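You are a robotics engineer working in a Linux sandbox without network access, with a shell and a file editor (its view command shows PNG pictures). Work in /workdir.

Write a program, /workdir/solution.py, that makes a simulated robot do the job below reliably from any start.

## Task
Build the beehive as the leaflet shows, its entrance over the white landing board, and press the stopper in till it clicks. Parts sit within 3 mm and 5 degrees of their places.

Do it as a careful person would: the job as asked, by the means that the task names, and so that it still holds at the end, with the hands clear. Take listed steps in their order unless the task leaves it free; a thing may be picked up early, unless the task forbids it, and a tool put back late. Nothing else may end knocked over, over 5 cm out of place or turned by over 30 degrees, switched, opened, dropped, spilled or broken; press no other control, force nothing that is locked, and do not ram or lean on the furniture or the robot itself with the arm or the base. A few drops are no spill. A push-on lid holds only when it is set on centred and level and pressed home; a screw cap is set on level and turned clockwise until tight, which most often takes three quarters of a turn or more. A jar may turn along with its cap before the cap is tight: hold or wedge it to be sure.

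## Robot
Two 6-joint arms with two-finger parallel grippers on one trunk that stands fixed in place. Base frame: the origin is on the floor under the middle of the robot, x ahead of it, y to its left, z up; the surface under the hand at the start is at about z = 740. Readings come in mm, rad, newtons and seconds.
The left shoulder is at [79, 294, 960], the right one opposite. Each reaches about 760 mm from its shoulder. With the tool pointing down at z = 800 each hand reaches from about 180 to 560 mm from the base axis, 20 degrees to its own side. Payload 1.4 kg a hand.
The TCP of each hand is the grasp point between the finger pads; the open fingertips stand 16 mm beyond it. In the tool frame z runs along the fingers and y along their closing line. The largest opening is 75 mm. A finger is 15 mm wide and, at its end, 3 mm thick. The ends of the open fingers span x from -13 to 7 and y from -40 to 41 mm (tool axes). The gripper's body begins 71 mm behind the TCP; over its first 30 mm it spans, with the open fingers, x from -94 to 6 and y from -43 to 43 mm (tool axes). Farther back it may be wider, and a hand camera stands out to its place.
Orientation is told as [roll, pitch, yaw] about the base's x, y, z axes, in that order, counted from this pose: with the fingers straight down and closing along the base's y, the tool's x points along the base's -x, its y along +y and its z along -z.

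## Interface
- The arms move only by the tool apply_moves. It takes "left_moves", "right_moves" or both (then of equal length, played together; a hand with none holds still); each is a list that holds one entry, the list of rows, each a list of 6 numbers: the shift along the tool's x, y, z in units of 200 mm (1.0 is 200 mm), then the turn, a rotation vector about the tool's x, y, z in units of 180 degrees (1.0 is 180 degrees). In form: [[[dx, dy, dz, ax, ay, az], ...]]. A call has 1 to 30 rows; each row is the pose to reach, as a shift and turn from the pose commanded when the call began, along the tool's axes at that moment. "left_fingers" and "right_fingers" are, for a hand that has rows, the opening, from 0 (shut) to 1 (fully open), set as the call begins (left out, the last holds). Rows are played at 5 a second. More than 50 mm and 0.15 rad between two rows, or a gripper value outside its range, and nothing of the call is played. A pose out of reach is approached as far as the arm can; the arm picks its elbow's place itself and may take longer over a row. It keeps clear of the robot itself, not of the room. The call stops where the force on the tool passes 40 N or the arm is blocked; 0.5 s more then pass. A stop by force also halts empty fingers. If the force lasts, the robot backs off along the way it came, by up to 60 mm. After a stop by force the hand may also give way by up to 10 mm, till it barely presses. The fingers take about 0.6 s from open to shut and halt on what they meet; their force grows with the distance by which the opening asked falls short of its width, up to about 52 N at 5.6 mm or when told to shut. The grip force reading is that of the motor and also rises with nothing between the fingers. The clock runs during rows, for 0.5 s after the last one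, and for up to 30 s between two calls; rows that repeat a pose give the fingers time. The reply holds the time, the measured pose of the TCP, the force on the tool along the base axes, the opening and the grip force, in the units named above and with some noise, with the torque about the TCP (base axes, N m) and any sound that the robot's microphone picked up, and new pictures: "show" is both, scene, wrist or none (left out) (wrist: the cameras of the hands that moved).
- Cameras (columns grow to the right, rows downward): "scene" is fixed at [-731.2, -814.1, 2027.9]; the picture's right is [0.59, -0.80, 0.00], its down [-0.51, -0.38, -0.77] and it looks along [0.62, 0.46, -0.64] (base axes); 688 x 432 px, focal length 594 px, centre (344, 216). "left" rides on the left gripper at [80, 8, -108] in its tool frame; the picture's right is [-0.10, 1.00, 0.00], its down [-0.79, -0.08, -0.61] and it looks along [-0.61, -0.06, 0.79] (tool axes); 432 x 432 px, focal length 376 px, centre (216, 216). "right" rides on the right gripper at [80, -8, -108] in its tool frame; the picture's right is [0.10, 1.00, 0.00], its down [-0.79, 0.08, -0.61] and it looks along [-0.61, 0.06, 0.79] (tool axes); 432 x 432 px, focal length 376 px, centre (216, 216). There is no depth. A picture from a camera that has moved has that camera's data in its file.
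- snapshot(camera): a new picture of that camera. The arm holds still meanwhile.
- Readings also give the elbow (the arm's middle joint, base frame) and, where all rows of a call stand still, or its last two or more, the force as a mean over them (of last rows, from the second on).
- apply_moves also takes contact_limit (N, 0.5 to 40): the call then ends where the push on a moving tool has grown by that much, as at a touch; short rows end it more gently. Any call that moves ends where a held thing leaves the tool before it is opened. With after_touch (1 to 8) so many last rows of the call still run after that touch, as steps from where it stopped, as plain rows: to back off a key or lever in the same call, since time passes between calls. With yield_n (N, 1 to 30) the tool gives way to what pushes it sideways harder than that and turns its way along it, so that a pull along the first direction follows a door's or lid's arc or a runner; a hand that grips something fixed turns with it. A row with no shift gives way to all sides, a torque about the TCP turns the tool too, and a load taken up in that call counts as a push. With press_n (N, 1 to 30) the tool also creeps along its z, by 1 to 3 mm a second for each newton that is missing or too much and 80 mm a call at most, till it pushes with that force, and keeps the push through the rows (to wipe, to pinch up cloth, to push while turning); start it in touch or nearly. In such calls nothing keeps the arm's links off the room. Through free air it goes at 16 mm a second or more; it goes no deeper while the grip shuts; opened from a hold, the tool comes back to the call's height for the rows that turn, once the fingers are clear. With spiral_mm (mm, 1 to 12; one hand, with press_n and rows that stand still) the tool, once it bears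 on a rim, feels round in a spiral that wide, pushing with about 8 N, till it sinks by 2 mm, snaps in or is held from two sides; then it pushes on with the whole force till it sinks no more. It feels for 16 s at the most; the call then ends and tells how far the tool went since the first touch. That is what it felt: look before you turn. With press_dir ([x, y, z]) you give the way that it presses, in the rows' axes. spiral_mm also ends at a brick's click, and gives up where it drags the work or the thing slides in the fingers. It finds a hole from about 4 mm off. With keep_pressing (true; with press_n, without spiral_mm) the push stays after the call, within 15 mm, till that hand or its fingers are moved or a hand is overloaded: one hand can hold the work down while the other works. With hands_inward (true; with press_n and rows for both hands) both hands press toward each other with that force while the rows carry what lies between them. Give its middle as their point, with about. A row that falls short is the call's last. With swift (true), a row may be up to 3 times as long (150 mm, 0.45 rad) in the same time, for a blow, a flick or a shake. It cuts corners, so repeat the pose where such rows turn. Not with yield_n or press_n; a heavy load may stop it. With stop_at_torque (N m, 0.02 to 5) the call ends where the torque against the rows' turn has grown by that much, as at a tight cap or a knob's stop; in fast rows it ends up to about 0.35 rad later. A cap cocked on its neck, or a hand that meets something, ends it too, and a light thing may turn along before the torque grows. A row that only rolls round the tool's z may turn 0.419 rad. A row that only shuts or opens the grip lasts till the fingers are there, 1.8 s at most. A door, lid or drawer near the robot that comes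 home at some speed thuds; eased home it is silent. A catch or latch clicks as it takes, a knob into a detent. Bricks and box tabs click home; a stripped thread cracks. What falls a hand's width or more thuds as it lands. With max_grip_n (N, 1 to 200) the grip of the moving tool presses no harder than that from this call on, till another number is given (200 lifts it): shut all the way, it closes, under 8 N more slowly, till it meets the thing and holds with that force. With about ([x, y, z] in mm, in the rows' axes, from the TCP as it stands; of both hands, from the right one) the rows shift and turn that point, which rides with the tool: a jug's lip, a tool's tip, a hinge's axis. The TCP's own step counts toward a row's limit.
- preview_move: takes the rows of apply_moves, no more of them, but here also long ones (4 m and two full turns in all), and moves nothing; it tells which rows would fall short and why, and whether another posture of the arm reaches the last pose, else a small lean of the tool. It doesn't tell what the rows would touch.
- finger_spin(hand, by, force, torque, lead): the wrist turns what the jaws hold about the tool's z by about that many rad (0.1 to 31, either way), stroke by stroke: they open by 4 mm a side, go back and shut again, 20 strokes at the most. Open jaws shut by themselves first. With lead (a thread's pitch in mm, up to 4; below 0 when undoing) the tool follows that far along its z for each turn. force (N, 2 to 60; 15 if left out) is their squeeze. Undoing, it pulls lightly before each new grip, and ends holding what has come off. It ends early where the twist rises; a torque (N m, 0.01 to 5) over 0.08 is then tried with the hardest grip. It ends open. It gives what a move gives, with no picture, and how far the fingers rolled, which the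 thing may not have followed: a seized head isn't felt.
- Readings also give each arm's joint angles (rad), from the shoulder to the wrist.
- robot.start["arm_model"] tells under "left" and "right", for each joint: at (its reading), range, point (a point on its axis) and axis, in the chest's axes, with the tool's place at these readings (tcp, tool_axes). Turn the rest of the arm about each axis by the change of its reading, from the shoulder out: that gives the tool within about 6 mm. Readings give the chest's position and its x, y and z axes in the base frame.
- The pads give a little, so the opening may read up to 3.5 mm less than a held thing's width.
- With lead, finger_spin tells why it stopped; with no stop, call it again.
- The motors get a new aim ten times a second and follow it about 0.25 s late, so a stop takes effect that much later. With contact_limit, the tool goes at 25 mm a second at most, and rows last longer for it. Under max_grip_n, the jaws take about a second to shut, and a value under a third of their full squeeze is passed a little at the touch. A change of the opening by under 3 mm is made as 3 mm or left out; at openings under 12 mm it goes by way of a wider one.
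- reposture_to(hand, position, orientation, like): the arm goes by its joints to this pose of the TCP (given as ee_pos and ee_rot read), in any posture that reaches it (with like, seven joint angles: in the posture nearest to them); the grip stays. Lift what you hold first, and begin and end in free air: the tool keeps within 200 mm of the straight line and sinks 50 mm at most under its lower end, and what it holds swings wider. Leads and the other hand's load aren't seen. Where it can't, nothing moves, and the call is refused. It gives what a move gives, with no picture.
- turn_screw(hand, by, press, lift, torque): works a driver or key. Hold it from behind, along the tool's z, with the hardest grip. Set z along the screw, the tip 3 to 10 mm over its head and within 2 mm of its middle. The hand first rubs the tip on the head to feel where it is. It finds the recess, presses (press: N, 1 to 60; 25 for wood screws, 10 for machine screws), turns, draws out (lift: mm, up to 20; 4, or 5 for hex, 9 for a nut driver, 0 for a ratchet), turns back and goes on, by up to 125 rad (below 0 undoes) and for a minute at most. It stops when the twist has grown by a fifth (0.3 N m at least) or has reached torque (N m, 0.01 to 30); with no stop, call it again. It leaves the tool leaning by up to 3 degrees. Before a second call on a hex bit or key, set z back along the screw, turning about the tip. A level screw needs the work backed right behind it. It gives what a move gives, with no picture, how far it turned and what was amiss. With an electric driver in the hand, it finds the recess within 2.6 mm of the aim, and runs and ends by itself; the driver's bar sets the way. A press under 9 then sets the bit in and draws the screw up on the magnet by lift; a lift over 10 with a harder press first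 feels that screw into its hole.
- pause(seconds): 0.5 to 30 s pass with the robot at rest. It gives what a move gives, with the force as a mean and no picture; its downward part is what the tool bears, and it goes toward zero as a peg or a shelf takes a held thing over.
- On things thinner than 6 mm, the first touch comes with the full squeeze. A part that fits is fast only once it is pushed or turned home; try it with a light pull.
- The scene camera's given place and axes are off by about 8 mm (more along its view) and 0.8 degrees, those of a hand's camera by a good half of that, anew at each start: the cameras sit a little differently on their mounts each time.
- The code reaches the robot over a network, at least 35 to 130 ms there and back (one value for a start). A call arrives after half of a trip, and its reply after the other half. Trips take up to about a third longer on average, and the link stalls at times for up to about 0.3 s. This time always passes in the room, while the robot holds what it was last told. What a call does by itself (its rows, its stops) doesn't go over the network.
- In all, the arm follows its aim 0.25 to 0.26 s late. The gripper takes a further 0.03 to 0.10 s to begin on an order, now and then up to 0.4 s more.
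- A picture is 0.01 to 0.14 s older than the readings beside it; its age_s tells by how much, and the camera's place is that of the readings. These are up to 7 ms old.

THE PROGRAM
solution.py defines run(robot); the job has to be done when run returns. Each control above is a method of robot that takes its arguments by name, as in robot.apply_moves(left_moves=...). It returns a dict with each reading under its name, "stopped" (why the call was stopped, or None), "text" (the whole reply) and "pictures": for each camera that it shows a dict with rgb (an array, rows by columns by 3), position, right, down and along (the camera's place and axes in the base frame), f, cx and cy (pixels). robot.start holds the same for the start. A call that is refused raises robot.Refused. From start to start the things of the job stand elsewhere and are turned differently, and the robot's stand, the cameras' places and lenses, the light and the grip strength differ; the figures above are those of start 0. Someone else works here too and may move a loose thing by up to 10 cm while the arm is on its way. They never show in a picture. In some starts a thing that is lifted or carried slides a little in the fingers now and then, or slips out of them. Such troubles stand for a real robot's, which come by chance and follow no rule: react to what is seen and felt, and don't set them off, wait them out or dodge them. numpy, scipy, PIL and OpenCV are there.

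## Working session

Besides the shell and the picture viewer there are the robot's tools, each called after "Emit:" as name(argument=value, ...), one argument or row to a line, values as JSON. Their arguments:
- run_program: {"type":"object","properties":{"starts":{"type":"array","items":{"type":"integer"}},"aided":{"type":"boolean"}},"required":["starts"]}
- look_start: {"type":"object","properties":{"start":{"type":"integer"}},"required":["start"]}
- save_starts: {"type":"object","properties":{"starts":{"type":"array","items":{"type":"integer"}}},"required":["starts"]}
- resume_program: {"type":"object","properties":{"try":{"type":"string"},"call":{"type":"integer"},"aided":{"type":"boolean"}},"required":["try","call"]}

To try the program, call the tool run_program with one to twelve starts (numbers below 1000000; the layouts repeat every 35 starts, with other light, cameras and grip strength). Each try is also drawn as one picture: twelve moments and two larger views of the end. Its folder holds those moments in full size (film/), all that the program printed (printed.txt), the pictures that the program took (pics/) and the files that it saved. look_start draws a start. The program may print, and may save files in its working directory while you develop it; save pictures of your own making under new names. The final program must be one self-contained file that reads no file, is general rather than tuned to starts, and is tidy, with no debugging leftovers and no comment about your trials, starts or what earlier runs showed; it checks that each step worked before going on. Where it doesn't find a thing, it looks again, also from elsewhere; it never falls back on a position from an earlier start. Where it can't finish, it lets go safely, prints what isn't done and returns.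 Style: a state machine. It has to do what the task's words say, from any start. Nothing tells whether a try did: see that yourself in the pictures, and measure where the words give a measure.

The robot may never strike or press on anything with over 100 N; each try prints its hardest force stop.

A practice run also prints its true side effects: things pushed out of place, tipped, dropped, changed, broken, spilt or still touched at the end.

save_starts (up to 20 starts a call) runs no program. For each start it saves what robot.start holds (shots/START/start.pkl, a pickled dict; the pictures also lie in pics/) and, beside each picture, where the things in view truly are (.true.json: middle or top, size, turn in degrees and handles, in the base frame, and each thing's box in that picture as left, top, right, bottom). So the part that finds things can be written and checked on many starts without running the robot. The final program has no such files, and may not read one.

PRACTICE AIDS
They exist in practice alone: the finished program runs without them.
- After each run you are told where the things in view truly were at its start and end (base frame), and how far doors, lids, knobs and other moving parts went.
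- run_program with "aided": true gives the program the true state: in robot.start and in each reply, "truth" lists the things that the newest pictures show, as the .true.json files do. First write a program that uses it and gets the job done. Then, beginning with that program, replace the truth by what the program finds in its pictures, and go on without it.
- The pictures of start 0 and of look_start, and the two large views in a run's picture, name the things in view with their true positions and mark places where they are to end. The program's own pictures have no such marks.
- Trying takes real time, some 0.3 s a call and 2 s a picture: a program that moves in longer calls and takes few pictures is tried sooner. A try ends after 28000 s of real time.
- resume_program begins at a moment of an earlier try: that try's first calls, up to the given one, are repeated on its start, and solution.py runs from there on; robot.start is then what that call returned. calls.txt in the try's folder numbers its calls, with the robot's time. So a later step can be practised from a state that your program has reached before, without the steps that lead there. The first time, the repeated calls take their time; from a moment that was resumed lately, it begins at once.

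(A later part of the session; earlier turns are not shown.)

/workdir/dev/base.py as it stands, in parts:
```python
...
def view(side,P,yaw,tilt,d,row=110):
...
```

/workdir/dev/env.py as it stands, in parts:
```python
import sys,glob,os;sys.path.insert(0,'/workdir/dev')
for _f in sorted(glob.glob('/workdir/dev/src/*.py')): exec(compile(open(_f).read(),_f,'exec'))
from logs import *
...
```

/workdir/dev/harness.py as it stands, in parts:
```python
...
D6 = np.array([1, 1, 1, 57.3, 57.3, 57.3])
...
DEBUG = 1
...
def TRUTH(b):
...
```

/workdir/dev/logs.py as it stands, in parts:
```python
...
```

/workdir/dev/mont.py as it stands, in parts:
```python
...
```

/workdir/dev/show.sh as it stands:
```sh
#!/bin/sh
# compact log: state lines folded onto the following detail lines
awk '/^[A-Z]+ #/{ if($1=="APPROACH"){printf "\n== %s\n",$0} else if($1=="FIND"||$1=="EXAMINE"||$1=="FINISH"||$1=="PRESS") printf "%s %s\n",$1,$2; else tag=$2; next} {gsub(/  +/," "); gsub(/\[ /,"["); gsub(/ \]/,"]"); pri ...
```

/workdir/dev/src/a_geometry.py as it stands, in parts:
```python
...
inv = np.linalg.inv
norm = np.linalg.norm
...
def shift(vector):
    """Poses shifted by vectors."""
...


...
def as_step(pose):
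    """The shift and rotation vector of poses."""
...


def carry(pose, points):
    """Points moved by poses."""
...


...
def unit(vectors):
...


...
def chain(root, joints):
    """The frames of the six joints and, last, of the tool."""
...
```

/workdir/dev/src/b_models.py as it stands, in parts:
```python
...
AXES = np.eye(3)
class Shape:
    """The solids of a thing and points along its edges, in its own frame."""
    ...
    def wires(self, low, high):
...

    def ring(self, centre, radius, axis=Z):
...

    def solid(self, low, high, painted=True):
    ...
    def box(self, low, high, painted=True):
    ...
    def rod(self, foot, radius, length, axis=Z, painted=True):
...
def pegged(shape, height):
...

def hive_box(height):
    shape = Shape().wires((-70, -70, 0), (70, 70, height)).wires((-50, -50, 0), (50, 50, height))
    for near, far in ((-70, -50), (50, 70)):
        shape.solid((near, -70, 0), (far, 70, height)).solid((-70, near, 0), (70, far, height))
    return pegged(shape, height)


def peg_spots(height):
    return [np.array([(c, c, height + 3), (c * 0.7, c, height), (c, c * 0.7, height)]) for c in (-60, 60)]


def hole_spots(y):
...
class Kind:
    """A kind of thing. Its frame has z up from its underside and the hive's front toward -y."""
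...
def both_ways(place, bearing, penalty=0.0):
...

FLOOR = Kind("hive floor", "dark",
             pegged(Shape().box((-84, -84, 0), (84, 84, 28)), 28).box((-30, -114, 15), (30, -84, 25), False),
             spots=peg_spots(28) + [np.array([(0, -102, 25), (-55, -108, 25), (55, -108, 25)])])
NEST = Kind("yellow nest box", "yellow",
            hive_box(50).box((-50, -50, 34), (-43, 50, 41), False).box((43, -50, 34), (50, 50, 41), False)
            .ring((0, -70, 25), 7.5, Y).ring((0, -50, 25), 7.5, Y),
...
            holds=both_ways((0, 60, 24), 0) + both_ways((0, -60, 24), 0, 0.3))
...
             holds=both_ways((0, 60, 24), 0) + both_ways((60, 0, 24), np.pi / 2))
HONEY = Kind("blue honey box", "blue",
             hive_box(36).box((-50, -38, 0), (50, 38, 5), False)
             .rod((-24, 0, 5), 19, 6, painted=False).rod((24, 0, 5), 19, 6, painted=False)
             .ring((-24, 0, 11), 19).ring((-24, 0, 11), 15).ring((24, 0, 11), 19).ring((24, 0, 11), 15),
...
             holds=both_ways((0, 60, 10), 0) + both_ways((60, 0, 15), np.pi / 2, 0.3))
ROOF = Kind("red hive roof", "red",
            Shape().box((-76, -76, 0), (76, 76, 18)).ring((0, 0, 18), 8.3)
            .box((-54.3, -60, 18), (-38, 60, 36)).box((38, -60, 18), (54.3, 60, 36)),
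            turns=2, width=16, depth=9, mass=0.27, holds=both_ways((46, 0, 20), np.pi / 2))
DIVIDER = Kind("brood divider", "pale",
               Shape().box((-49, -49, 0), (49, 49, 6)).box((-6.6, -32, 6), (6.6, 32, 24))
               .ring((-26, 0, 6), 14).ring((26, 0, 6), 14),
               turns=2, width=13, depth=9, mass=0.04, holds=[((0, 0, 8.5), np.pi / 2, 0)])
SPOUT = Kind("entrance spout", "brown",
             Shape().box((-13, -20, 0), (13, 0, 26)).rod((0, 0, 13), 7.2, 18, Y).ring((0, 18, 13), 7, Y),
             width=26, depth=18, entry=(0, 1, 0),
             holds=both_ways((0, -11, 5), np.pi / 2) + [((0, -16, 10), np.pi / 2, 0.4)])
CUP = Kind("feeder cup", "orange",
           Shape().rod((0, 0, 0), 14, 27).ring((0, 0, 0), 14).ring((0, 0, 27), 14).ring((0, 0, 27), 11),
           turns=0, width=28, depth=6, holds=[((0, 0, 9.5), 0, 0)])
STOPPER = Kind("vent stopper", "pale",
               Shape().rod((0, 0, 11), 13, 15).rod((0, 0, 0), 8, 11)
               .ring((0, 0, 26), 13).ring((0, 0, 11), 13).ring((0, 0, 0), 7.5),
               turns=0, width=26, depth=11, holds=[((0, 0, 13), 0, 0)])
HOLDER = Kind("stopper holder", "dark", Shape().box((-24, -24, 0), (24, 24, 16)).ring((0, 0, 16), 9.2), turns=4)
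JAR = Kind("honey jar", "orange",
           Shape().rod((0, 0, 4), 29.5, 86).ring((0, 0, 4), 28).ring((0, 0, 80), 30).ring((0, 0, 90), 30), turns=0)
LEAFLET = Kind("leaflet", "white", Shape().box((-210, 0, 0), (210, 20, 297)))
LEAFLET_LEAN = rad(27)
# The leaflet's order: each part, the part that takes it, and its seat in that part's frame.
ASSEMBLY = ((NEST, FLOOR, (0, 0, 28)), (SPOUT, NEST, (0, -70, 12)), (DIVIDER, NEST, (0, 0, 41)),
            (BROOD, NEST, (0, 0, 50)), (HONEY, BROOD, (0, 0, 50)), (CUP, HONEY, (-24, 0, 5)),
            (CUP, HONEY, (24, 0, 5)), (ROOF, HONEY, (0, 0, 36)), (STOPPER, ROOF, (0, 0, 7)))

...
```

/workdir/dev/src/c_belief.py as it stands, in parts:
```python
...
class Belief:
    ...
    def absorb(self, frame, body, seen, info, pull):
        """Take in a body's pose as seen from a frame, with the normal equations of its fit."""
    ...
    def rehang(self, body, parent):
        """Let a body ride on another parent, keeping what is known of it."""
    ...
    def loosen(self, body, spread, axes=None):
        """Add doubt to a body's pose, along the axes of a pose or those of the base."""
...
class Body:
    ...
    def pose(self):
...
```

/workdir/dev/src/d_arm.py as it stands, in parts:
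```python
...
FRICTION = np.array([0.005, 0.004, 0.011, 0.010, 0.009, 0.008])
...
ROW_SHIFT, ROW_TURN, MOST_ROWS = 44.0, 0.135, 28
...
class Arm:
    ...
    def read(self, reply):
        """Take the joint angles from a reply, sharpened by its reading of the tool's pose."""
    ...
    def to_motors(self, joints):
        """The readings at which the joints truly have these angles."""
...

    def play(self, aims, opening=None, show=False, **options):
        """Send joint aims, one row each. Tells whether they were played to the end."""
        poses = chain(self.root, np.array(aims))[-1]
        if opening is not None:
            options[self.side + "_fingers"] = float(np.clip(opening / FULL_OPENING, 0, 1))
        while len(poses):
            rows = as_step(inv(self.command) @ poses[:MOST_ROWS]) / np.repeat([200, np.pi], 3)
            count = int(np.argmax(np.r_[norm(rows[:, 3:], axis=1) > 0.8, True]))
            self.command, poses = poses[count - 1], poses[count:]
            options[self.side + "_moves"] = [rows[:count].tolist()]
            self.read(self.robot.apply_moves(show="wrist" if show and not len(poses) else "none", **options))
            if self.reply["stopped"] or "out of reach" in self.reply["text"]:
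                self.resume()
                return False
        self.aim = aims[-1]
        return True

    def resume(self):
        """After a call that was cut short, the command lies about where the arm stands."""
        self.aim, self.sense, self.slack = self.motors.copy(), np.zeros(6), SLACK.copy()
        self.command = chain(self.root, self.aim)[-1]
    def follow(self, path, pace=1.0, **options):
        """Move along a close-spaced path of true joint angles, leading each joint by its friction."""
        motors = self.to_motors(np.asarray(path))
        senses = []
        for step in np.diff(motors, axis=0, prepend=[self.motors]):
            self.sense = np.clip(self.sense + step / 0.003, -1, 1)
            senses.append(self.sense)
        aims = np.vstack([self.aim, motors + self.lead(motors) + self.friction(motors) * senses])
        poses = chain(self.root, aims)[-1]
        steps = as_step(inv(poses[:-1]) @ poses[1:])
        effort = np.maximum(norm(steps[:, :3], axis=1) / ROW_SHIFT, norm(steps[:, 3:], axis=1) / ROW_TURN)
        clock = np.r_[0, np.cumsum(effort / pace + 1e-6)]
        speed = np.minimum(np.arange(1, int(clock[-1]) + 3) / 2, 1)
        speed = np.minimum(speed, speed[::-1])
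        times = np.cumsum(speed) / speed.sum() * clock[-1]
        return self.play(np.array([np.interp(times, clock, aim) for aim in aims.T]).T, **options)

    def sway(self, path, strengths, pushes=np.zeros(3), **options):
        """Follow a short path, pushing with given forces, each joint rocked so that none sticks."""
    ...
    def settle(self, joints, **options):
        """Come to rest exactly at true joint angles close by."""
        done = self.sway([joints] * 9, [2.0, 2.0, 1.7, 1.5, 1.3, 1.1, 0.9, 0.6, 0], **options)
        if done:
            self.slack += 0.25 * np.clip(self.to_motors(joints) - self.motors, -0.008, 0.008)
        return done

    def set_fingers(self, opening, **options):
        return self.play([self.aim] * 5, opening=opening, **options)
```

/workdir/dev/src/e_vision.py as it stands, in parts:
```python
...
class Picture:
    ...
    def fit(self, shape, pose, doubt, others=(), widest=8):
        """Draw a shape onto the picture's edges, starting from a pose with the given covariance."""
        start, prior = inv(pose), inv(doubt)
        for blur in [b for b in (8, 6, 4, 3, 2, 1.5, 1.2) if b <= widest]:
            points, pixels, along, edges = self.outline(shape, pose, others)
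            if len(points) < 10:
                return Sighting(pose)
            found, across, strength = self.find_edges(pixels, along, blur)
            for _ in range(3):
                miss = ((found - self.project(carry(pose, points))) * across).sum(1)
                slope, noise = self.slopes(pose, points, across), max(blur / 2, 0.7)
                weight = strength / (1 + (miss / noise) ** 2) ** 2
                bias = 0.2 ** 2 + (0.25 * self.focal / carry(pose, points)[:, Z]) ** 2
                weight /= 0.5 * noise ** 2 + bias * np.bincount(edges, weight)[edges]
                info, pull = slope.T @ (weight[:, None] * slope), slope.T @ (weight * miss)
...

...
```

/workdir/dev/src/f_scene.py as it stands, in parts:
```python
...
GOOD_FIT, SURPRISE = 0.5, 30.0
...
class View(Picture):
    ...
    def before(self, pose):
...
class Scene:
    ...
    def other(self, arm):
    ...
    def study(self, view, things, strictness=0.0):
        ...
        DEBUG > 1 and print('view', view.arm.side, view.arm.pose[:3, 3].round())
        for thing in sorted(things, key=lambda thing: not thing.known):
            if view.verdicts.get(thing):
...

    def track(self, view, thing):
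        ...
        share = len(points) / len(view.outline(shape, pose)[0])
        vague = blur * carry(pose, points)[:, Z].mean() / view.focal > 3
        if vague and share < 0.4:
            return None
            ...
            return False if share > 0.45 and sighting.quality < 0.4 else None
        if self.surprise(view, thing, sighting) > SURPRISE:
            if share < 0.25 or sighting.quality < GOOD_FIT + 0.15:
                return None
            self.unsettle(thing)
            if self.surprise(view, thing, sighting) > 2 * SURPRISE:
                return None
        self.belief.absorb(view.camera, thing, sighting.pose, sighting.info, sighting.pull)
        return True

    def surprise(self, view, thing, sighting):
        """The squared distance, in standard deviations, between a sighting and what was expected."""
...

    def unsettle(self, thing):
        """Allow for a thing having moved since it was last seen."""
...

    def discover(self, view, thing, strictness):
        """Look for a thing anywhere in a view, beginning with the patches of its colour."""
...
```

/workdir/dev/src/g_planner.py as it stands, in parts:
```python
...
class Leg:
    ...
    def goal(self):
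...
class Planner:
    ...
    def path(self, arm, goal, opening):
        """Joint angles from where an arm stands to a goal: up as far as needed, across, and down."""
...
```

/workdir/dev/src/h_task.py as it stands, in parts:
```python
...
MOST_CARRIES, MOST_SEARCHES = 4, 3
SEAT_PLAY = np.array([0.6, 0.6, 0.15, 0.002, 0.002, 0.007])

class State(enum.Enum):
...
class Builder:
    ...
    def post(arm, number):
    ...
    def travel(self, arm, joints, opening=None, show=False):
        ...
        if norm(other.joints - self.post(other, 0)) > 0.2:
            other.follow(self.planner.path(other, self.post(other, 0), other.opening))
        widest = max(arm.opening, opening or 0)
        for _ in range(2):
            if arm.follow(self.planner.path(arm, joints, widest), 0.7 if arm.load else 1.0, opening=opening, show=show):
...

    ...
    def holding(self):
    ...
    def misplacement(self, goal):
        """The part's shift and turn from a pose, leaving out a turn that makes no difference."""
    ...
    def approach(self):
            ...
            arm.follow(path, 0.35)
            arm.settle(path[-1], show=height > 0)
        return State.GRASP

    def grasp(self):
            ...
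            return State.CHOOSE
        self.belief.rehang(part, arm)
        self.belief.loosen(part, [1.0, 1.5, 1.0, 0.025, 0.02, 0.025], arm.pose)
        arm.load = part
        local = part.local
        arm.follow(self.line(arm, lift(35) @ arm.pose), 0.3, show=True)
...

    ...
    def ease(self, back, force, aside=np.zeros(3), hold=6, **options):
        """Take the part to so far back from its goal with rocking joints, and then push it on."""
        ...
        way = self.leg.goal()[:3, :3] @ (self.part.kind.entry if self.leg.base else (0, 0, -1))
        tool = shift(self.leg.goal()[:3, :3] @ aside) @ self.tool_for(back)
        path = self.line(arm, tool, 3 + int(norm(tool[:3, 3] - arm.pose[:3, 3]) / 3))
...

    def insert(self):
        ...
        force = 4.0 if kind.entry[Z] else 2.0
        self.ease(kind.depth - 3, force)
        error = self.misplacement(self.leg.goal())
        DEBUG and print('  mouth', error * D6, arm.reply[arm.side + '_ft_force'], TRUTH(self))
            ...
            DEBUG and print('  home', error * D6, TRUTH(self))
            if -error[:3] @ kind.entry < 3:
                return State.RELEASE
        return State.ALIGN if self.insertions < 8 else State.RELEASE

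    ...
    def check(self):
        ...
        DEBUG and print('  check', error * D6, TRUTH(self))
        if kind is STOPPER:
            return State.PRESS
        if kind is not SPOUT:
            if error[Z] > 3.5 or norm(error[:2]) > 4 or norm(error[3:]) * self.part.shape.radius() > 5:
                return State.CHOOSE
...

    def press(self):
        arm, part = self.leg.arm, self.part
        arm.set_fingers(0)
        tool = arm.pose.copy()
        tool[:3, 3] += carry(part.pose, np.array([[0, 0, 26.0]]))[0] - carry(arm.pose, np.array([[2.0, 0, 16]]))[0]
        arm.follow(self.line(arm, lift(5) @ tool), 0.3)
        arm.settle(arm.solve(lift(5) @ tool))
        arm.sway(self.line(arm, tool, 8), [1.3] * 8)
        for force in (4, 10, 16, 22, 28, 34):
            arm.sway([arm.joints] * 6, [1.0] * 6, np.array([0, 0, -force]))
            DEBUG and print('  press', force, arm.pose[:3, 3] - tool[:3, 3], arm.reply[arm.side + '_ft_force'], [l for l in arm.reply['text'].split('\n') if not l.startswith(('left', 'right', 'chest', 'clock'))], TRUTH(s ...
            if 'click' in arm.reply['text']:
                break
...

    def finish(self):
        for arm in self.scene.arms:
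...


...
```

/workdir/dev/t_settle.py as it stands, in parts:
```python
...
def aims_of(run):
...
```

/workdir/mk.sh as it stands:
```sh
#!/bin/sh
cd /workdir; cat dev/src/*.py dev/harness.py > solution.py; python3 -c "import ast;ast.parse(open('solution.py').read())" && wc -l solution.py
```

View /workdir/pics/m.png

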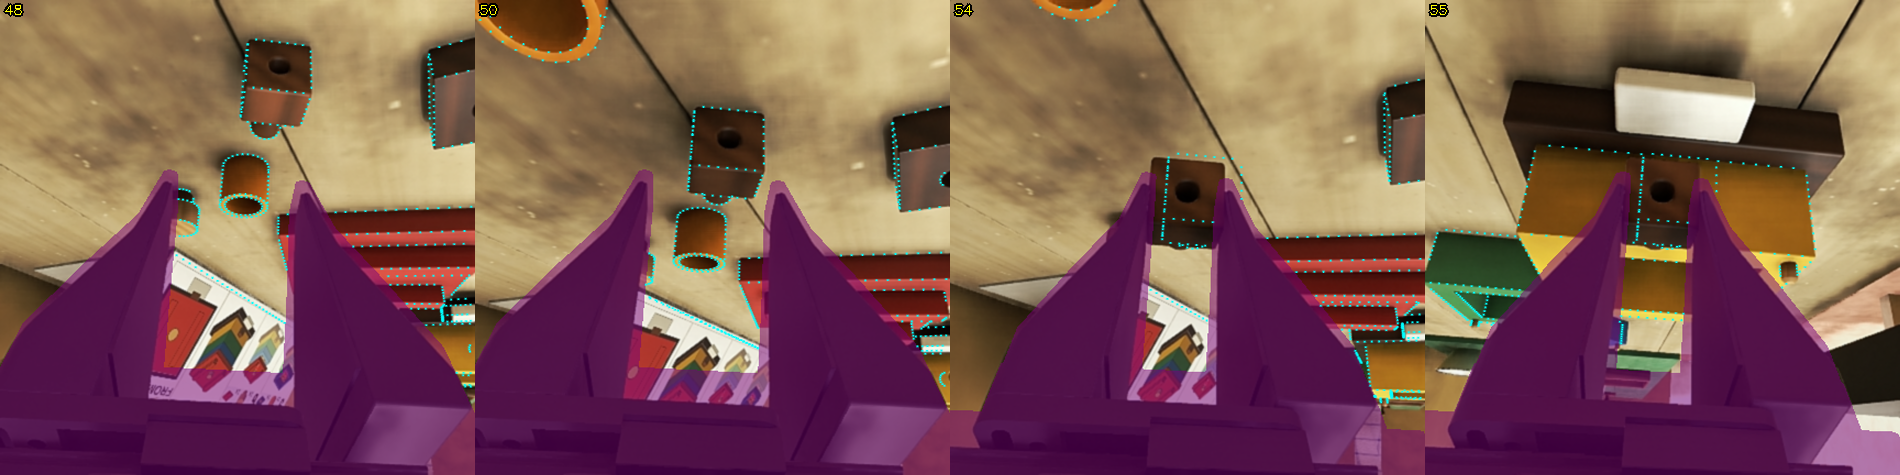

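```bash
cd /workdir/dev; python3 - <<'E'
from t_settle import *
for run,a,b in(('015_start13',48,52),('015_start15',252,262)):
  for i,s,A,m0,m,op,rep in aims_of(run):
    if a<=i<=b: print(i,s[0],len(A),'ptp',(np.ptp(A,axis=0)*1000).round().astype(int),'before',((m0-A[-1])*1000).round().astype(int),'after',((m-A[-1])*1000).round().astype(int),m.round(2))
for run in('015_start13','015_start15','015_start5','015_start30'):
  D=aims_of(run)
  for side in('left','right'):
    E=np.array([m-A[-1] for i,s,A,m0,m,op,rep in D if s==side and len(A)==9 and np.ptp(A,axis=0).max()<0.09 and op>30])*1000
    if len(E): print(run,side,len(E),E.mean(0).round(1),E.std(0).round(1))
    # lag after long travel
    T=[(np.sign(A[-1]-A[-2]),(A[-1]-m)*1000,abs(A[-1]-A[-3])>0.03) for i,s,A,m0,m,op,rep in D if s==side and len(A)>=5 and abs(A[-1]-m0).max()>0.15 and not rep['stopped'] and (op>30 or op<5)]
    S,Lg,ok=map(np.array,zip(*T));print('   lag+',[round(np.median(Lg[ok[:,j]&(S[:,j]>0),j])) if (ok[:,j]&(S[:,j]>0)).any() else None for j in range(6)],'lag-',[round(np.median(Lg[ok[:,j]&(S[:,j]<0),j])) if (ok[:,j]&(S[:,j]<0)).any() else None for j in range(6)])
E
grep -h 'off grip' ../runs/015_*/out.txt | awk '{$1="";$2="";print}' | tr -s ' ' | paste - - - 
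```

```text
48 r 10 ptp [245 820 478 443 478 745] before [-258 -851  470  484 -506 -783] after [ -5   8 -27  21 -18  -4] [-0.29  0.79 -0.21 -0.67  0.47  1.33]
49 r 4 ptp [  1  25  96 104   6   6] before [  -6  -37 -115  125  -17   -1] after [ -5   0 -36  25 -12   1] [-0.29  0.83 -0.14 -0.77  0.48  1.33]
50 r 9 ptp [20 60 44 40 36 32] before [  0  16 -25  15  -3   2] after [ -3  18 -24  10  -5   4] [-0.29  0.83 -0.14 -0.77  0.48  1.33]
51 r 4 ptp [ 1 39 38 69  3 13] before [ -2 -36 -56  84  -6  17] after [ -2  -7 -31  20  -6  11] [-0.29  0.86 -0.11 -0.84  0.47  1.32]
52 r 9 ptp [20 61 44 40 36 32] before [ -2   7 -20  10  -3   2] after [ -2  18 -29  15  -8   6] [-0.29  0.87 -0.12 -0.83  0.47  1.33]
252 l 11 ptp [1221   33   11  496  274  970] before [-1271    46    10  -527   292  1014] after [  2 -12  27 -19  12   4] [ 0.87  0.09  0.13 -0.23  0.   -0.66]
253 r 11 ptp [ 513  783  353 1049   36  666] before [-532 -806  336 1098   47  693] after [ -5 -16  18   7   9  12] [-0.02  0.71 -0.01 -1.3  -0.06 -0.14]
254 r 5 ptp [  5  47  86 123  14   4] before [-10 -62 -83 137  -5  13] after [ -3 -14 -10  11  -3  10] [-0.01  0.76  0.06 -1.43 -0.06 -0.14]
255 r 9 ptp [20 61 44 40 36 32] before [ 2  1  0  1 -3  2] after [ 0  7 -1  0 -1  4] [-0.01  0.76  0.06 -1.43 -0.06 -0.14]
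256 r 3 ptp [ 8 42 20 53  2  4] before [ 10 -51 -22  63  -2   6] after [  5 -11  -6   7  -2   5] [-0.02  0.8   0.08 -1.49 -0.06 -0.14]
257 r 9 ptp [20 61 44 40 36 32] before [ 2  3  4 -3 -1  2] after [-1  6  3  0 -2  1] [-0.02  0.8   0.08 -1.48 -0.06 -0.14]
258 r 5 ptp [0 0 0 0 0 0] before [-1  6  3  0 -2  1] after [-2  6  3  0 -1  3] [-0.02  0.81  0.08 -1.48 -0.06 -0.14]
259 r 5 ptp [  1  79  34 101   1   1] before [   0   96   41 -110    0    0] after [  2  19  15 -13  -1   0] [-0.02  0.73  0.05 -1.39 -0.06 -0.14]
260 r 24 ptp [ 874  302 1017  879   84  106] before [-873  -21  826 -760  -83 -106] after [-3 23 -3  8 -2 -6] [ 0.85  0.77 -0.78 -0.62  0.02 -0.04]
261 r 4 ptp [  5  28 161 134  21   3] before [   0   56 -197  167   15  -11] after [ 0 11 10  1  6 -7] [ 0.85  0.73 -0.57 -0.79  0.01 -0.04]
262 r 9 ptp [20 63 44 40 36 32] before [ 3 -5 20 -9 -1  1] after [ 2 -3 -1 -1 -1 -1] [ 0.85  0.73 -0.59 -0.78  0.01 -0.04]
015_start13 left 4 [-1.2  1.9  0.5  2.1 -1.4  2.8] [2.3 0.9 2.5 4.4 2.4 1.4]
   lag+ [8, 9, 7, 11, 2, 4] lag- [1, -13, -10, -18, -8, -9]
015_start13 right 2 [ -2.4  18.2 -26.2  12.2  -6.4   5. ] [0.3 0.1 2.6 2.6 1.1 0.9]
   lag+ [5, 15, 9, 18, 18, 4] lag- [-6, -10, -26, None, None, -5]
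015_start15 left 16 [-0.3  1.   8.8 -3.8  0.3  0.3] [1.9 2.  4.1 2.6 1.4 2.5]
   lag+ [0, 16, 4, 3, 10, 4] lag- [0, -10, -12, -13, -8, -8]
015_start15 right 8 [ 0.8  4.5  1.4  1.5 -1.2  0.7] [1.1 2.3 5.9 4.1 1.1 1.5]
   lag+ [5, 16, 4, 13, 8, 9] lag- [-1, -7, -17, -7, None, -12]
015_start5 left 20 [  1.4  -0.5  17.6 -13.5  11.   -5.3] [2.8 5.  7.  3.9 2.7 2.7]
   lag+ [3, 20, 10, 21, -1, 7] lag- [-3, -19, -26, 12, -24, -267]
015_start5 right 4 [-0.1  4.3  1.7 -0.3  0.7 -0. ] [1.3 1.9 1.  1.8 1.9 1.2]
   lag+ [5, 10, 7, 11, 8, 5] lag- [-3, -9, -9, -13, None, -4]
015_start30 left 18 [ 2.3  4.1 -0.5  1.7 -0.2 -0.4] [1.6 2.9 5.7 3.7 1.7 1.9]
   lag+ [-1, 15, 13, 7, None, 8] lag- [-6, -13, -4, -16, None, -4]
015_start30 right 2 [ 1.9  4.8 -2.2  4.2  0.6 -4.1] [0.  1.4 1.6 0.9 0.9 0.9]
   lag+ [2, 9, 9, 11, 8, 6] lag- [-4, -11, -12, -11, None, -8]
 [-0. -0.2 -0. -0. 0.1 0. ]	 [ 0.3 -0.9 0.2 0.3 -0.1 -0.3]	 [ 0.3 -5.9 -0.6 0.3 0.3 -0.4]
 [-0.2 0.4 -0.4 -0.1 -0.1 0.2]	 [ 0.4 0.6 0.4 -0. -0. 0.1]	 [ 0.6 -0.6 0.3 0.2 -0.1 0.1]
 [-2. 0.2 -0.9 -0.1 -0.3 -0. ]	 [ 0.5 1.3 0.1 -0.3 0.1 0.1]	 [ 0.1 -0.7 0.9 -0. 0.2 0.1]
 [-0.4 -0.5 0.4 0. 0.1 0.1]	 [ 0.9 -1.3 1.3 0. 0.2 0.2]	 [ 0.5 -0.6 0.1 -0.1 0.1 -0. ]
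 [-0.7 0.9 0.3 0.1 0.1 -0.2]	 [ 2.1 -0.4 1.1 0.1 0.3 0.1]	 [ 0.5 -2.8 0.9 0.3 0.1 0.2]
 [-0.7 1.3 0.8 -0.2 -0. 0.2]	 [-0.4 0.1 -0.3 0.1 -0.1 0.1]	 [-0.7 0.8 -0.5 -0.1 -0. -0.1]
 [-0.8 0.8 0.3 -0.1 -0.1 0. ]	 [ 1.6 0.5 -1. -0. 0.2 -0.2]	 [ 2.5 1.4 1.3 -0.1 0.2 -0. ]
 [-0.9 0.8 0.1 0.1 -0.1 -0.2]	 [ 2.2 -0.4 0.8 0.1 0.2 0.1]	 [-2. 0.6 -0.8 -0.1 -0.2 -0.1]
 [ 1.5 -0. -0.1 0. 0.3 0.2]	 [-1.6 -0.3 1.3 0.5 -0.4 0.1]	 [ 0.2 0.1 0.8 -0.2 -0.2 -0. ]
 [ 3.9 -1.1 4.8 -0. 0.7 0.1]	 [ 3. -2.1 3.4 0.3 0.5 0. ]	 [ 2.4 -0.1 1.5 0. 0.4 0. ]
 [-0.1 -0.4 -0.1 -0.1 -0. 0.1]	 [ 0.4 3.3 -3.6 -0.6 0.1 0.1]	 [-1.9 1.3 -1.4 0. -0.4 -0.1]
 [ 4.2 0.4 3.2 -0.1 0.5 0.3]	 [ 2.6 -0.1 1.7 -0.1 0.5 0.1]	 [1.4 0.8 0.7 0. 0. 0.2]
 [-2. -1.5 -0.5 0.2 -0.4 0.3]		
```

```bash
cd /workdir/dev; grep -h NOTE ../runs/015_*/out.txt | cut -c1-220; cat > ed.py <<'E'
def sub(f,a,b,n=1):
    f='/workdir/dev/src/'+f+'.py';s=open(f).read();assert s.count(a)>=1,(f,a);open(f,'w').write(s.replace(a,b) if n==0 else s.replace(a,b,n))
def between(f,a,b,new):
    f='/workdir/dev/src/'+f+'.py';s=open(f).read();i=s.index(a);j=s.index(b,i) if b else len(s);open(f,'w').write(s[:i]+new+s[j:])
E
python3 - <<'E'
from ed import *
f='b_models'
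between(f,'def hive_box(height):','def peg_spots','''def hive_box(height):
    outer, inner, foot, top = 69.85, 50.15, 0.3, height - 0.35
    shape = Shape().wires((-outer, -outer, foot), (outer, outer, top)).wires((-inner, -inner, foot), (inner, inner, top))
    for near, far in ((-outer, -inner), (inner, outer)):
        shape.solid((near, -outer, foot), (far, outer, top)).solid((-outer, near, foot), (outer, far, top))
    return pegged(shape, top)


''')
between(f,'FLOOR = Kind(','HOLDER = Kind(','''FLOOR = Kind("hive floor", "dark",
             pegged(Shape().box((-83.8, -83.8, 0.3), (83.8, 83.8, 27.7)), 27.7)
             .box((-30.1, -114.3, 16), (30.1, -83.8, 25.8), False),
             spots=peg_spots(28) + [np.array([(0, -102, 25), (-55, -108, 25), (55, -108, 25)])])
NEST = Kind("yellow nest box", "yellow",
            hive_box(50).box((-50.15, -49.9, 34.2), (-43.2, 49.9, 41.2), False)
            .box((43.2, -49.9, 34.2), (50.15, 49.9, 41.2), False)
            .ring((0, -69.85, 24.5), 7.5, Y).ring((0, -50.15, 24.5), 7.5, Y),
            spots=peg_spots(50) + hole_spots(-70) + hole_spots(-50), width=20, depth=9, mass=0.29,
            holds=both_ways((0, 60, 24), 0) + both_ways((0, -60, 24), 0, 0.3))
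BROOD = Kind("green brood box", "green", hive_box(50), turns=2, spots=peg_spots(50), width=20, depth=9, mass=0.29,
             holds=both_ways((0, 60, 24), 0) + both_ways((60, 0, 24), np.pi / 2))
HONEY = Kind("blue honey box", "blue",
             hive_box(36).box((-50.15, -37.9, 0.4), (50.15, 37.9, 5.3), False)
             .rod((-24, 0, 5.3), 18.8, 6.5, painted=False).ring((-24, 0, 11.8), 18.8).ring((-24, 0, 11.8), 14.85)
             .rod((24, 0, 5.3), 18.8, 6.5, painted=False).ring((24, 0, 11.8), 18.8).ring((24, 0, 11.8), 14.85),
             turns=2, spots=peg_spots(36), width=20, depth=9, mass=0.23,
             holds=both_ways((0, 60, 10), 0) + both_ways((60, 0, 15), np.pi / 2, 0.3))
ROOF = Kind("red hive roof", "red",
            Shape().box((-75.8, -75.8, 0.4), (75.8, 75.8, 17.9)).ring((0, 0, 17.8), 8.3)
            .box((-54.85, -59.5, 17.9), (-37.5, 59.5, 35.5)).box((37.5, -59.5, 17.9), (54.85, 59.5, 35.5)),
            turns=2, width=18, depth=9, mass=0.27, holds=both_ways((46, 0, 20), np.pi / 2))
DIVIDER = Kind("brood divider", "pale",
               Shape().box((-48.7, -48.7, 0.3), (48.7, 48.7, 6)).box((-6.75, -31.4, 6), (6.75, 31.4, 23.7))
               .ring((-26, 0, 6), 13.9).ring((26, 0, 6), 13.9),
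               turns=2, width=14, depth=8, mass=0.04, holds=[((0, 0, 8.5), np.pi / 2, 0)])
SPOUT = Kind("entrance spout", "brown",
             Shape().box((-12.8, -19.7, 0.4), (12.8, -0.3, 25.5)).ring((0, -19.7, 13), 4, Y)
             .rod((0, -0.3, 13), 6.9, 17.9, Y).ring((0, 17.6, 13), 6.8, Y),
             width=26, depth=18, entry=(0, 1, 0),
             holds=both_ways((0, -11, 5), np.pi / 2) + [((0, -16, 10), np.pi / 2, 0.4)])
CUP = Kind("feeder cup", "orange",
           Shape().rod((0, 0, 0.3), 13.95, 26.4).ring((0, 0, 0.3), 13.9).ring((0, 0, 26.7), 14).ring((0, 0, 26.7), 11),
           turns=0, width=28, depth=6.5, holds=[((0, 0, 9.5), 0, 0)])
STOPPER = Kind("vent stopper", "pale",
               Shape().rod((0, 0, 11.1), 13, 14.8).rod((0, 0, 0.1), 7.6, 11)
               .ring((0, 0, 25.9), 12.9).ring((0, 0, 11.1), 12.9).ring((0, 0, 0.1), 6.8),
               turns=0, width=26, depth=11, holds=[((0, 0, 13.5), 0, 0)])
''')
sub(f,'(SPOUT, NEST, (0, -70, 12)), (DIVIDER, NEST, (0, 0, 41))','(SPOUT, NEST, (0, -70, 11.7)), (DIVIDER, NEST, (0, 0, 41.5))')
sub(f,'(-24, 0, 5)),\n            (CUP, HONEY, (24, 0, 5))','(-24, 0, 5.4)),\n            (CUP, HONEY, (24, 0, 5.4))')
f='d_arm'
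sub(f,'''        poses = chain(self.root, np.array(aims))[-1]
        if opening''','''        corners = np.vstack([self.aim, aims])
        pieces = np.ceil(self.effort(corners) - 0.07).clip(1).astype(int)
        poses = chain(self.root, np.vstack([np.linspace(a, b, count + 1)[1:]
                                            for a, b, count in zip(corners, corners[1:], pieces)]))[-1]
        if opening''')
sub(f,'''    def play(self''','''    def effort(self, aims):
        """The steps between aims, as shares of the longest row."""
        poses = chain(self.root, aims)[-1]
        steps = as_step(inv(poses[:-1]) @ poses[1:])
        return np.maximum(norm(steps[:, :3], axis=1) / ROW_SHIFT, norm(steps[:, 3:], axis=1) / ROW_TURN)

    def play(self''')
sub(f,'''        poses = chain(self.root, aims)[-1]
        steps = as_step(inv(poses[:-1]) @ poses[1:])
        effort = np.maximum(norm(steps[:, :3], axis=1) / ROW_SHIFT, norm(steps[:, 3:], axis=1) / ROW_TURN)
        clock = np.r_[0, np.cumsum(effort / pace + 1e-6)]''','''        clock = np.r_[0, np.cumsum(self.effort(aims) / pace + 1e-6)]''')
sub(f,'''            self.slack += 0.25 * np.clip(self.to_motors(joints) - self.motors, -0.008, 0.008)
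''','''            miss = np.clip(self.to_motors(joints) - self.motors, -0.025, 0.025)
            self.slack += 0.8 * miss - 0.55 * np.clip(miss, -0.6 * FRICTION, 0.6 * FRICTION)
''')
sub(f,'''    def set_fingers''','''    def rest(self):
        """Aim where the arm stands, so that a stop of the other arm leaves its command as it is."""
        self.play([self.motors])

    def set_fingers''')
f='f_scene'
sub(f,'key=lambda thing: not thing.known):','key=lambda thing: (not thing.known, norm(view.before(thing.pose)[:3, 3]))):')
sub(f,'''        vague = blur * carry(pose, points)[:, Z].mean() / view.focal > 3
        if vague and share < 0.4:''','''        distance = carry(pose, points)[:, Z].mean()
        vague = blur * distance / view.focal > 3
        if share < max(0.4 * vague, min((distance - 200) / 300, 0.6)):''')
between(f,'        if self.surprise(view, thing, sighting) > SURPRISE:\n            if share','    def surprise','''        if self.surprise(view, thing, sighting) > SURPRISE:
            if share < 0.2 or sighting.quality < GOOD_FIT + 0.15:
                return None
            if thing.parent is view.arm or norm(carry(sighting.pose, points) - carry(pose, points), axis=1).mean() > 3:
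                self.unsettle(thing)
        trust = min(1, 12 / (self.surprise(view, thing, sighting) + 1))
        self.belief.absorb(view.camera, thing, sighting.pose, trust * sighting.info, trust * sighting.pull)
        return True

''')
f='h_task'
sub(f,'''other.follow(self.planner.path(other, self.post(other, 0), other.opening))
''','''other.follow(self.planner.path(other, self.post(other, 0), other.opening))
            other.rest()
''')
sub(f,'''                return True
        return False
''','''                return True
            if arm.load and not self.holding():
                break
        return False
''')
sub(f,'''            arm.settle(path[-1], show=height > 0)
''','''            for _ in range(3):
                arm.settle(path[-1], show=height > 0)
                if height or norm(arm.pose[:3, 3] - (part.pose @ grip)[:3, 3]) < 2.2:
                    break
''')
sub(f,'''        self.belief.rehang(part, arm)
        self.belief.loosen(part, [1.0, 1.5, 1.0, 0.025, 0.02, 0.025], arm.pose)
        arm.load = part
''','''        self.scene.take(arm, part, self.leg.grip)
''')
sub('f_scene','''    def discover(self''','''    def take(self, arm, thing, grip):
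        """The fingers have shut on a thing: it rides with them, drawn flat between their pads."""
        self.belief.rehang(thing, arm)
        self.belief.loosen(thing, [1.0, 3.0, 1.0, 0.04, 0.02, 0.04], arm.pose)
        closing, pad = grip[:3, Y], grip[:3, 3]
        level = np.cross(closing, AXES[Z])
        slopes = np.array([np.r_[closing, np.cross(pad, closing)] / 0.6, np.r_[0, 0, 0, level] / 0.015,
                           np.r_[0, 0, 0, AXES[Z]] / 0.01 * bool(thing.kind.turns)])
        self.belief.absorb(arm, thing, inv(grip), slopes.T @ slopes, np.zeros(6))
        arm.load = thing

    def discover(self''')
sub(f,'''        self.ease(kind.depth - 3, force)
''','''        way = self.leg.goal()[:3, :3] @ kind.entry
        across = unit(np.cross(way, arm.pose[:3, 3] - arm.camera.pose[:3, 3]))
        self.ease(kind.depth - 3, force, FEELS[self.insertions] @ np.array([np.cross(across, way), across]))
''')
sub(f,'shift(self.leg.goal()[:3, :3] @ aside) @','shift(aside) @')
sub(f,'SEAT_PLAY =','''# Offsets of the tries to find a seat's mouth: along the camera's view, where it is least sure, and across.
FEELS = np.array([(0, 0), (0, 0), (-1.7, 0), (1.7, 0), (0, 1.5), (0, -1.5), (-3.2, 0), (3.2, 0)])
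SEAT_PLAY =''')
sub(f,'''            if -error[:3] @ kind.entry < 3:
                return State.RELEASE''','''            if kind is STOPPER:
                return State.PRESS
            if -error[:3] @ kind.entry < 3:
                return State.RELEASE''')
sub(f,'''        if kind is STOPPER:
            return State.PRESS
        if kind is not SPOUT''','''        if kind is not SPOUT''')
between(f,'    def press(self):','    def finish','''    def press(self):
        arm = self.leg.arm
        joints = arm.joints
        for force in (8, 12, 16, 20, 24, 28, 32):
            arm.sway([joints] * 6, [1.0] * 5 + [0], np.outer(np.linspace(force - 4, force + 3, 6).clip(0, force), (0, 0, -1)), show=True)
            DEBUG and print('  press', force, self.misplacement(self.leg.goal()) * D6, (arm.joints - joints) * 1000, arm.reply[arm.side + '_ft_force'], TRUTH(self))
            if 'click' in arm.reply['text']:
                break
        arm.sway([joints] * 8, [0] * 8, np.outer(np.linspace(force, 2, 8), (0, 0, -1)))
        return State.RELEASE

''')
E
../mk.sh; echo 015_start30 015_start5 > resume.txt; grep -n -A3 'APPROACH.*stopper' ../runs/015_start5/out.txt | head
```

```text
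   NOTE call 23 stopped in row 5 (left hand): the held thing left the tool; the commanded pose is now the measured one ['stopped in row 5 (left hand): the held thing left the tool; the commanded pose is now the measured 
1764 solution.py
218:APPROACH #201 t=460 vent stopper
219-  seen True [ 0.1  0.1  0.  -0.  -0.  -0. ]
220-  seen True [ 0.3  0.2  0.1 -0.  -0.   0. ]
221-GRASP #207 t=472 
```

Emit:
resume_program(
  try="015_start30",
  call=153,
  aided=true,
)

```text
start 30: the program ran to its end; ended at 415 s after 29 calls; force stops 0; side effects: none; picture: runs/016_start30/film.png
truly, at the start (base frame, mm): hive floor middle [442.0, 160.0, 759.0], turned -99.0 degrees; yellow nest box middle [331.0, 413.0, 770.0], turned 92.0 degrees; entrance spout middle [376.0, -370.0, 753.0], turned -2.0 degrees; brood divider middle [270.0, -45.0, 752.0], turned -76.0 degrees; green brood box middle [528.0, 363.0, 770.0], turned -89.0 degrees; blue honey box middle [365.0, 622.0, 763.0], turned 22.0 degrees; feeder cup middle [451.0, -171.0, 753.0], turned 123.0 degrees; feeder cup middle [369.0, -35.0, 753.0], turned -97.0 degrees; red hive roof middle [505.0, -35.0, 758.0], turned -90.0 degrees; vent stopper middle [309.0, -257.0, 753.0], turned 118.0 degrees; stopper holder middle [420.0, -245.0, 748.0], turned -90.0 degrees
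truly, at the end (base frame, mm): hive floor middle [442.0, 160.0, 759.0], turned -98.0 degrees; yellow nest box middle [457.0, 158.0, 798.0], turned -98.0 degrees; entrance spout middle [386.0, 169.0, 791.0], turned -99.0 degrees; green brood box middle [456.0, 158.0, 848.0], turned -98.0 degrees; blue honey box middle [456.0, 158.0, 891.0], turned -98.0 degrees; red hive roof middle [455.0, 158.0, 922.0], turned -98.0 degrees; vent stopper middle [455.0, 158.0, 924.0], turned 153.0 degrees; stopper holder middle [420.0, -245.0, 748.0], turned -90.0 degrees
FINISH #180 t=411 
real 220 cpu 2 sim 415.4 calls 183 pics 93
```

```bash
cd /workdir/dev; ./show.sh 016_start30 | cut -c1-200; python3 logs.py 016_start30 160 190 300 6
```

```text
resumed /workdir/runs/015_start30 153 0.4
#153 check [-0.8 1.5 -0.2 -0. -0. 0.6] | true [0. 0. 0.] yaw 0 tilt 0
#153 plan left cost 5.0 tilt 35 hold 0 to seat

== APPROACH #153 t=351 vent stopper
 seen True [-0.1 -0.1 0.1 -0. -0. -0.]
 seen True [-0.2 0.2 0.1 -0. -0. 0.]
#159 off grip [-1.8 -0.4 -0.8 0. -0.2 -0.1]
 in hand True 24.5 [-0. -0.1 -1.3 0.6 -0. 0.9] [0.4 0.7 0.3 0.6 0.6 4.2]
#162 align True True [1.1 0.6 14. 0.3 0.3 -0.] +- [0.3 0.6 0.3] | true [0.6 0.8 14.] yaw 71 tilt 0
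#164 mouth [-0.5 -0.5 8.7 -0.2 -0. -0.] [2.6, -1.8, 5.0] | true [0. 0. 10.] yaw 71 tilt 1
#165 align True True [1. 0.4 16.8 -0.1 -0.1 -0.] +- [0.3 0.6 0.3] | true [-0.2 1.4 17.] yaw 71 tilt 0
#167 mouth [-0.1 0.6 4.1 0.5 0.1 -0.] [6.9, -2.8, 2.2] | true [0. -0. 5.] yaw 71 tilt 0
 home [0.1 -0.7 0.8 -0.1 -0.3 -0.] | true [-0.6 -0.8 1.] yaw 71 tilt 0
PRESS #169
 press 8 [-0.7 -0.4 0.1 0.2 -0.3 0.] [-2.7 0.8 0.3 2.3 3.5 -0.6] [1.5, -0.4, 7.0] | true [-0.6 -0.8 1.] yaw 71 tilt 0
 press 12 [-2.3 0.8 -1.3 0.5 -0.2 0.] [-5.4 -0.2 4.8 4.2 6. -0.5] [-2.6, 2.2, 10.0] | true [-0.6 -0.8 1.] yaw 71 tilt 1
 press 16 [-1.6 2.3 -1.9 0.6 -0. 0.] [-1.3 0.5 4.8 7.7 4.1 -0.7] [-0.6, -0.9, 14.4] | true [-0.6 -0.8 1.] yaw 71 tilt 0
 press 20 [-2.9 3.4 -3.8 1.1 0.2 -0.] [-3.2 4.1 4.1 14.2 5.9 -0.9] [0.2, -1.6, 18.9] | true [-0.6 -0.8 1.] yaw 71 tilt 0
 NOTE call 174 None ['heard: snap']
 press 24 [-3.8 5. -9. 1.8 0.7 -0.] [-2.9 13.4 8.2 14.7 5.8 -1.2] [-0.2, 0.9, 19.1] | true [0. -0. 0.] yaw 71 tilt 0
 press 28 [-4.3 5.3 -10.8 1.9 0.7 -0.] [-3.7 14.5 13.5 9.9 6.2 -1.] [-0.1, 0.8, 22.9] | true [0. -0. 0.] yaw 71 tilt 0
 press 32 [-4. 6.1 -11.5 2. 0.8 -0.] [-2. 16.1 12.9 12.2 5.5 -1.9] [-0.2, 0.6, 26.8] | true [0. -0. 0.] yaw 71 tilt 0
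#180 check [-0. -0.1 0.2 -0.6 -0.2 -0.] | true [0. -0. 0.] yaw 71 tilt 0
FINISH #180
#180real 220 cpu 2 sim 415.4 calls 183 pics 93
```

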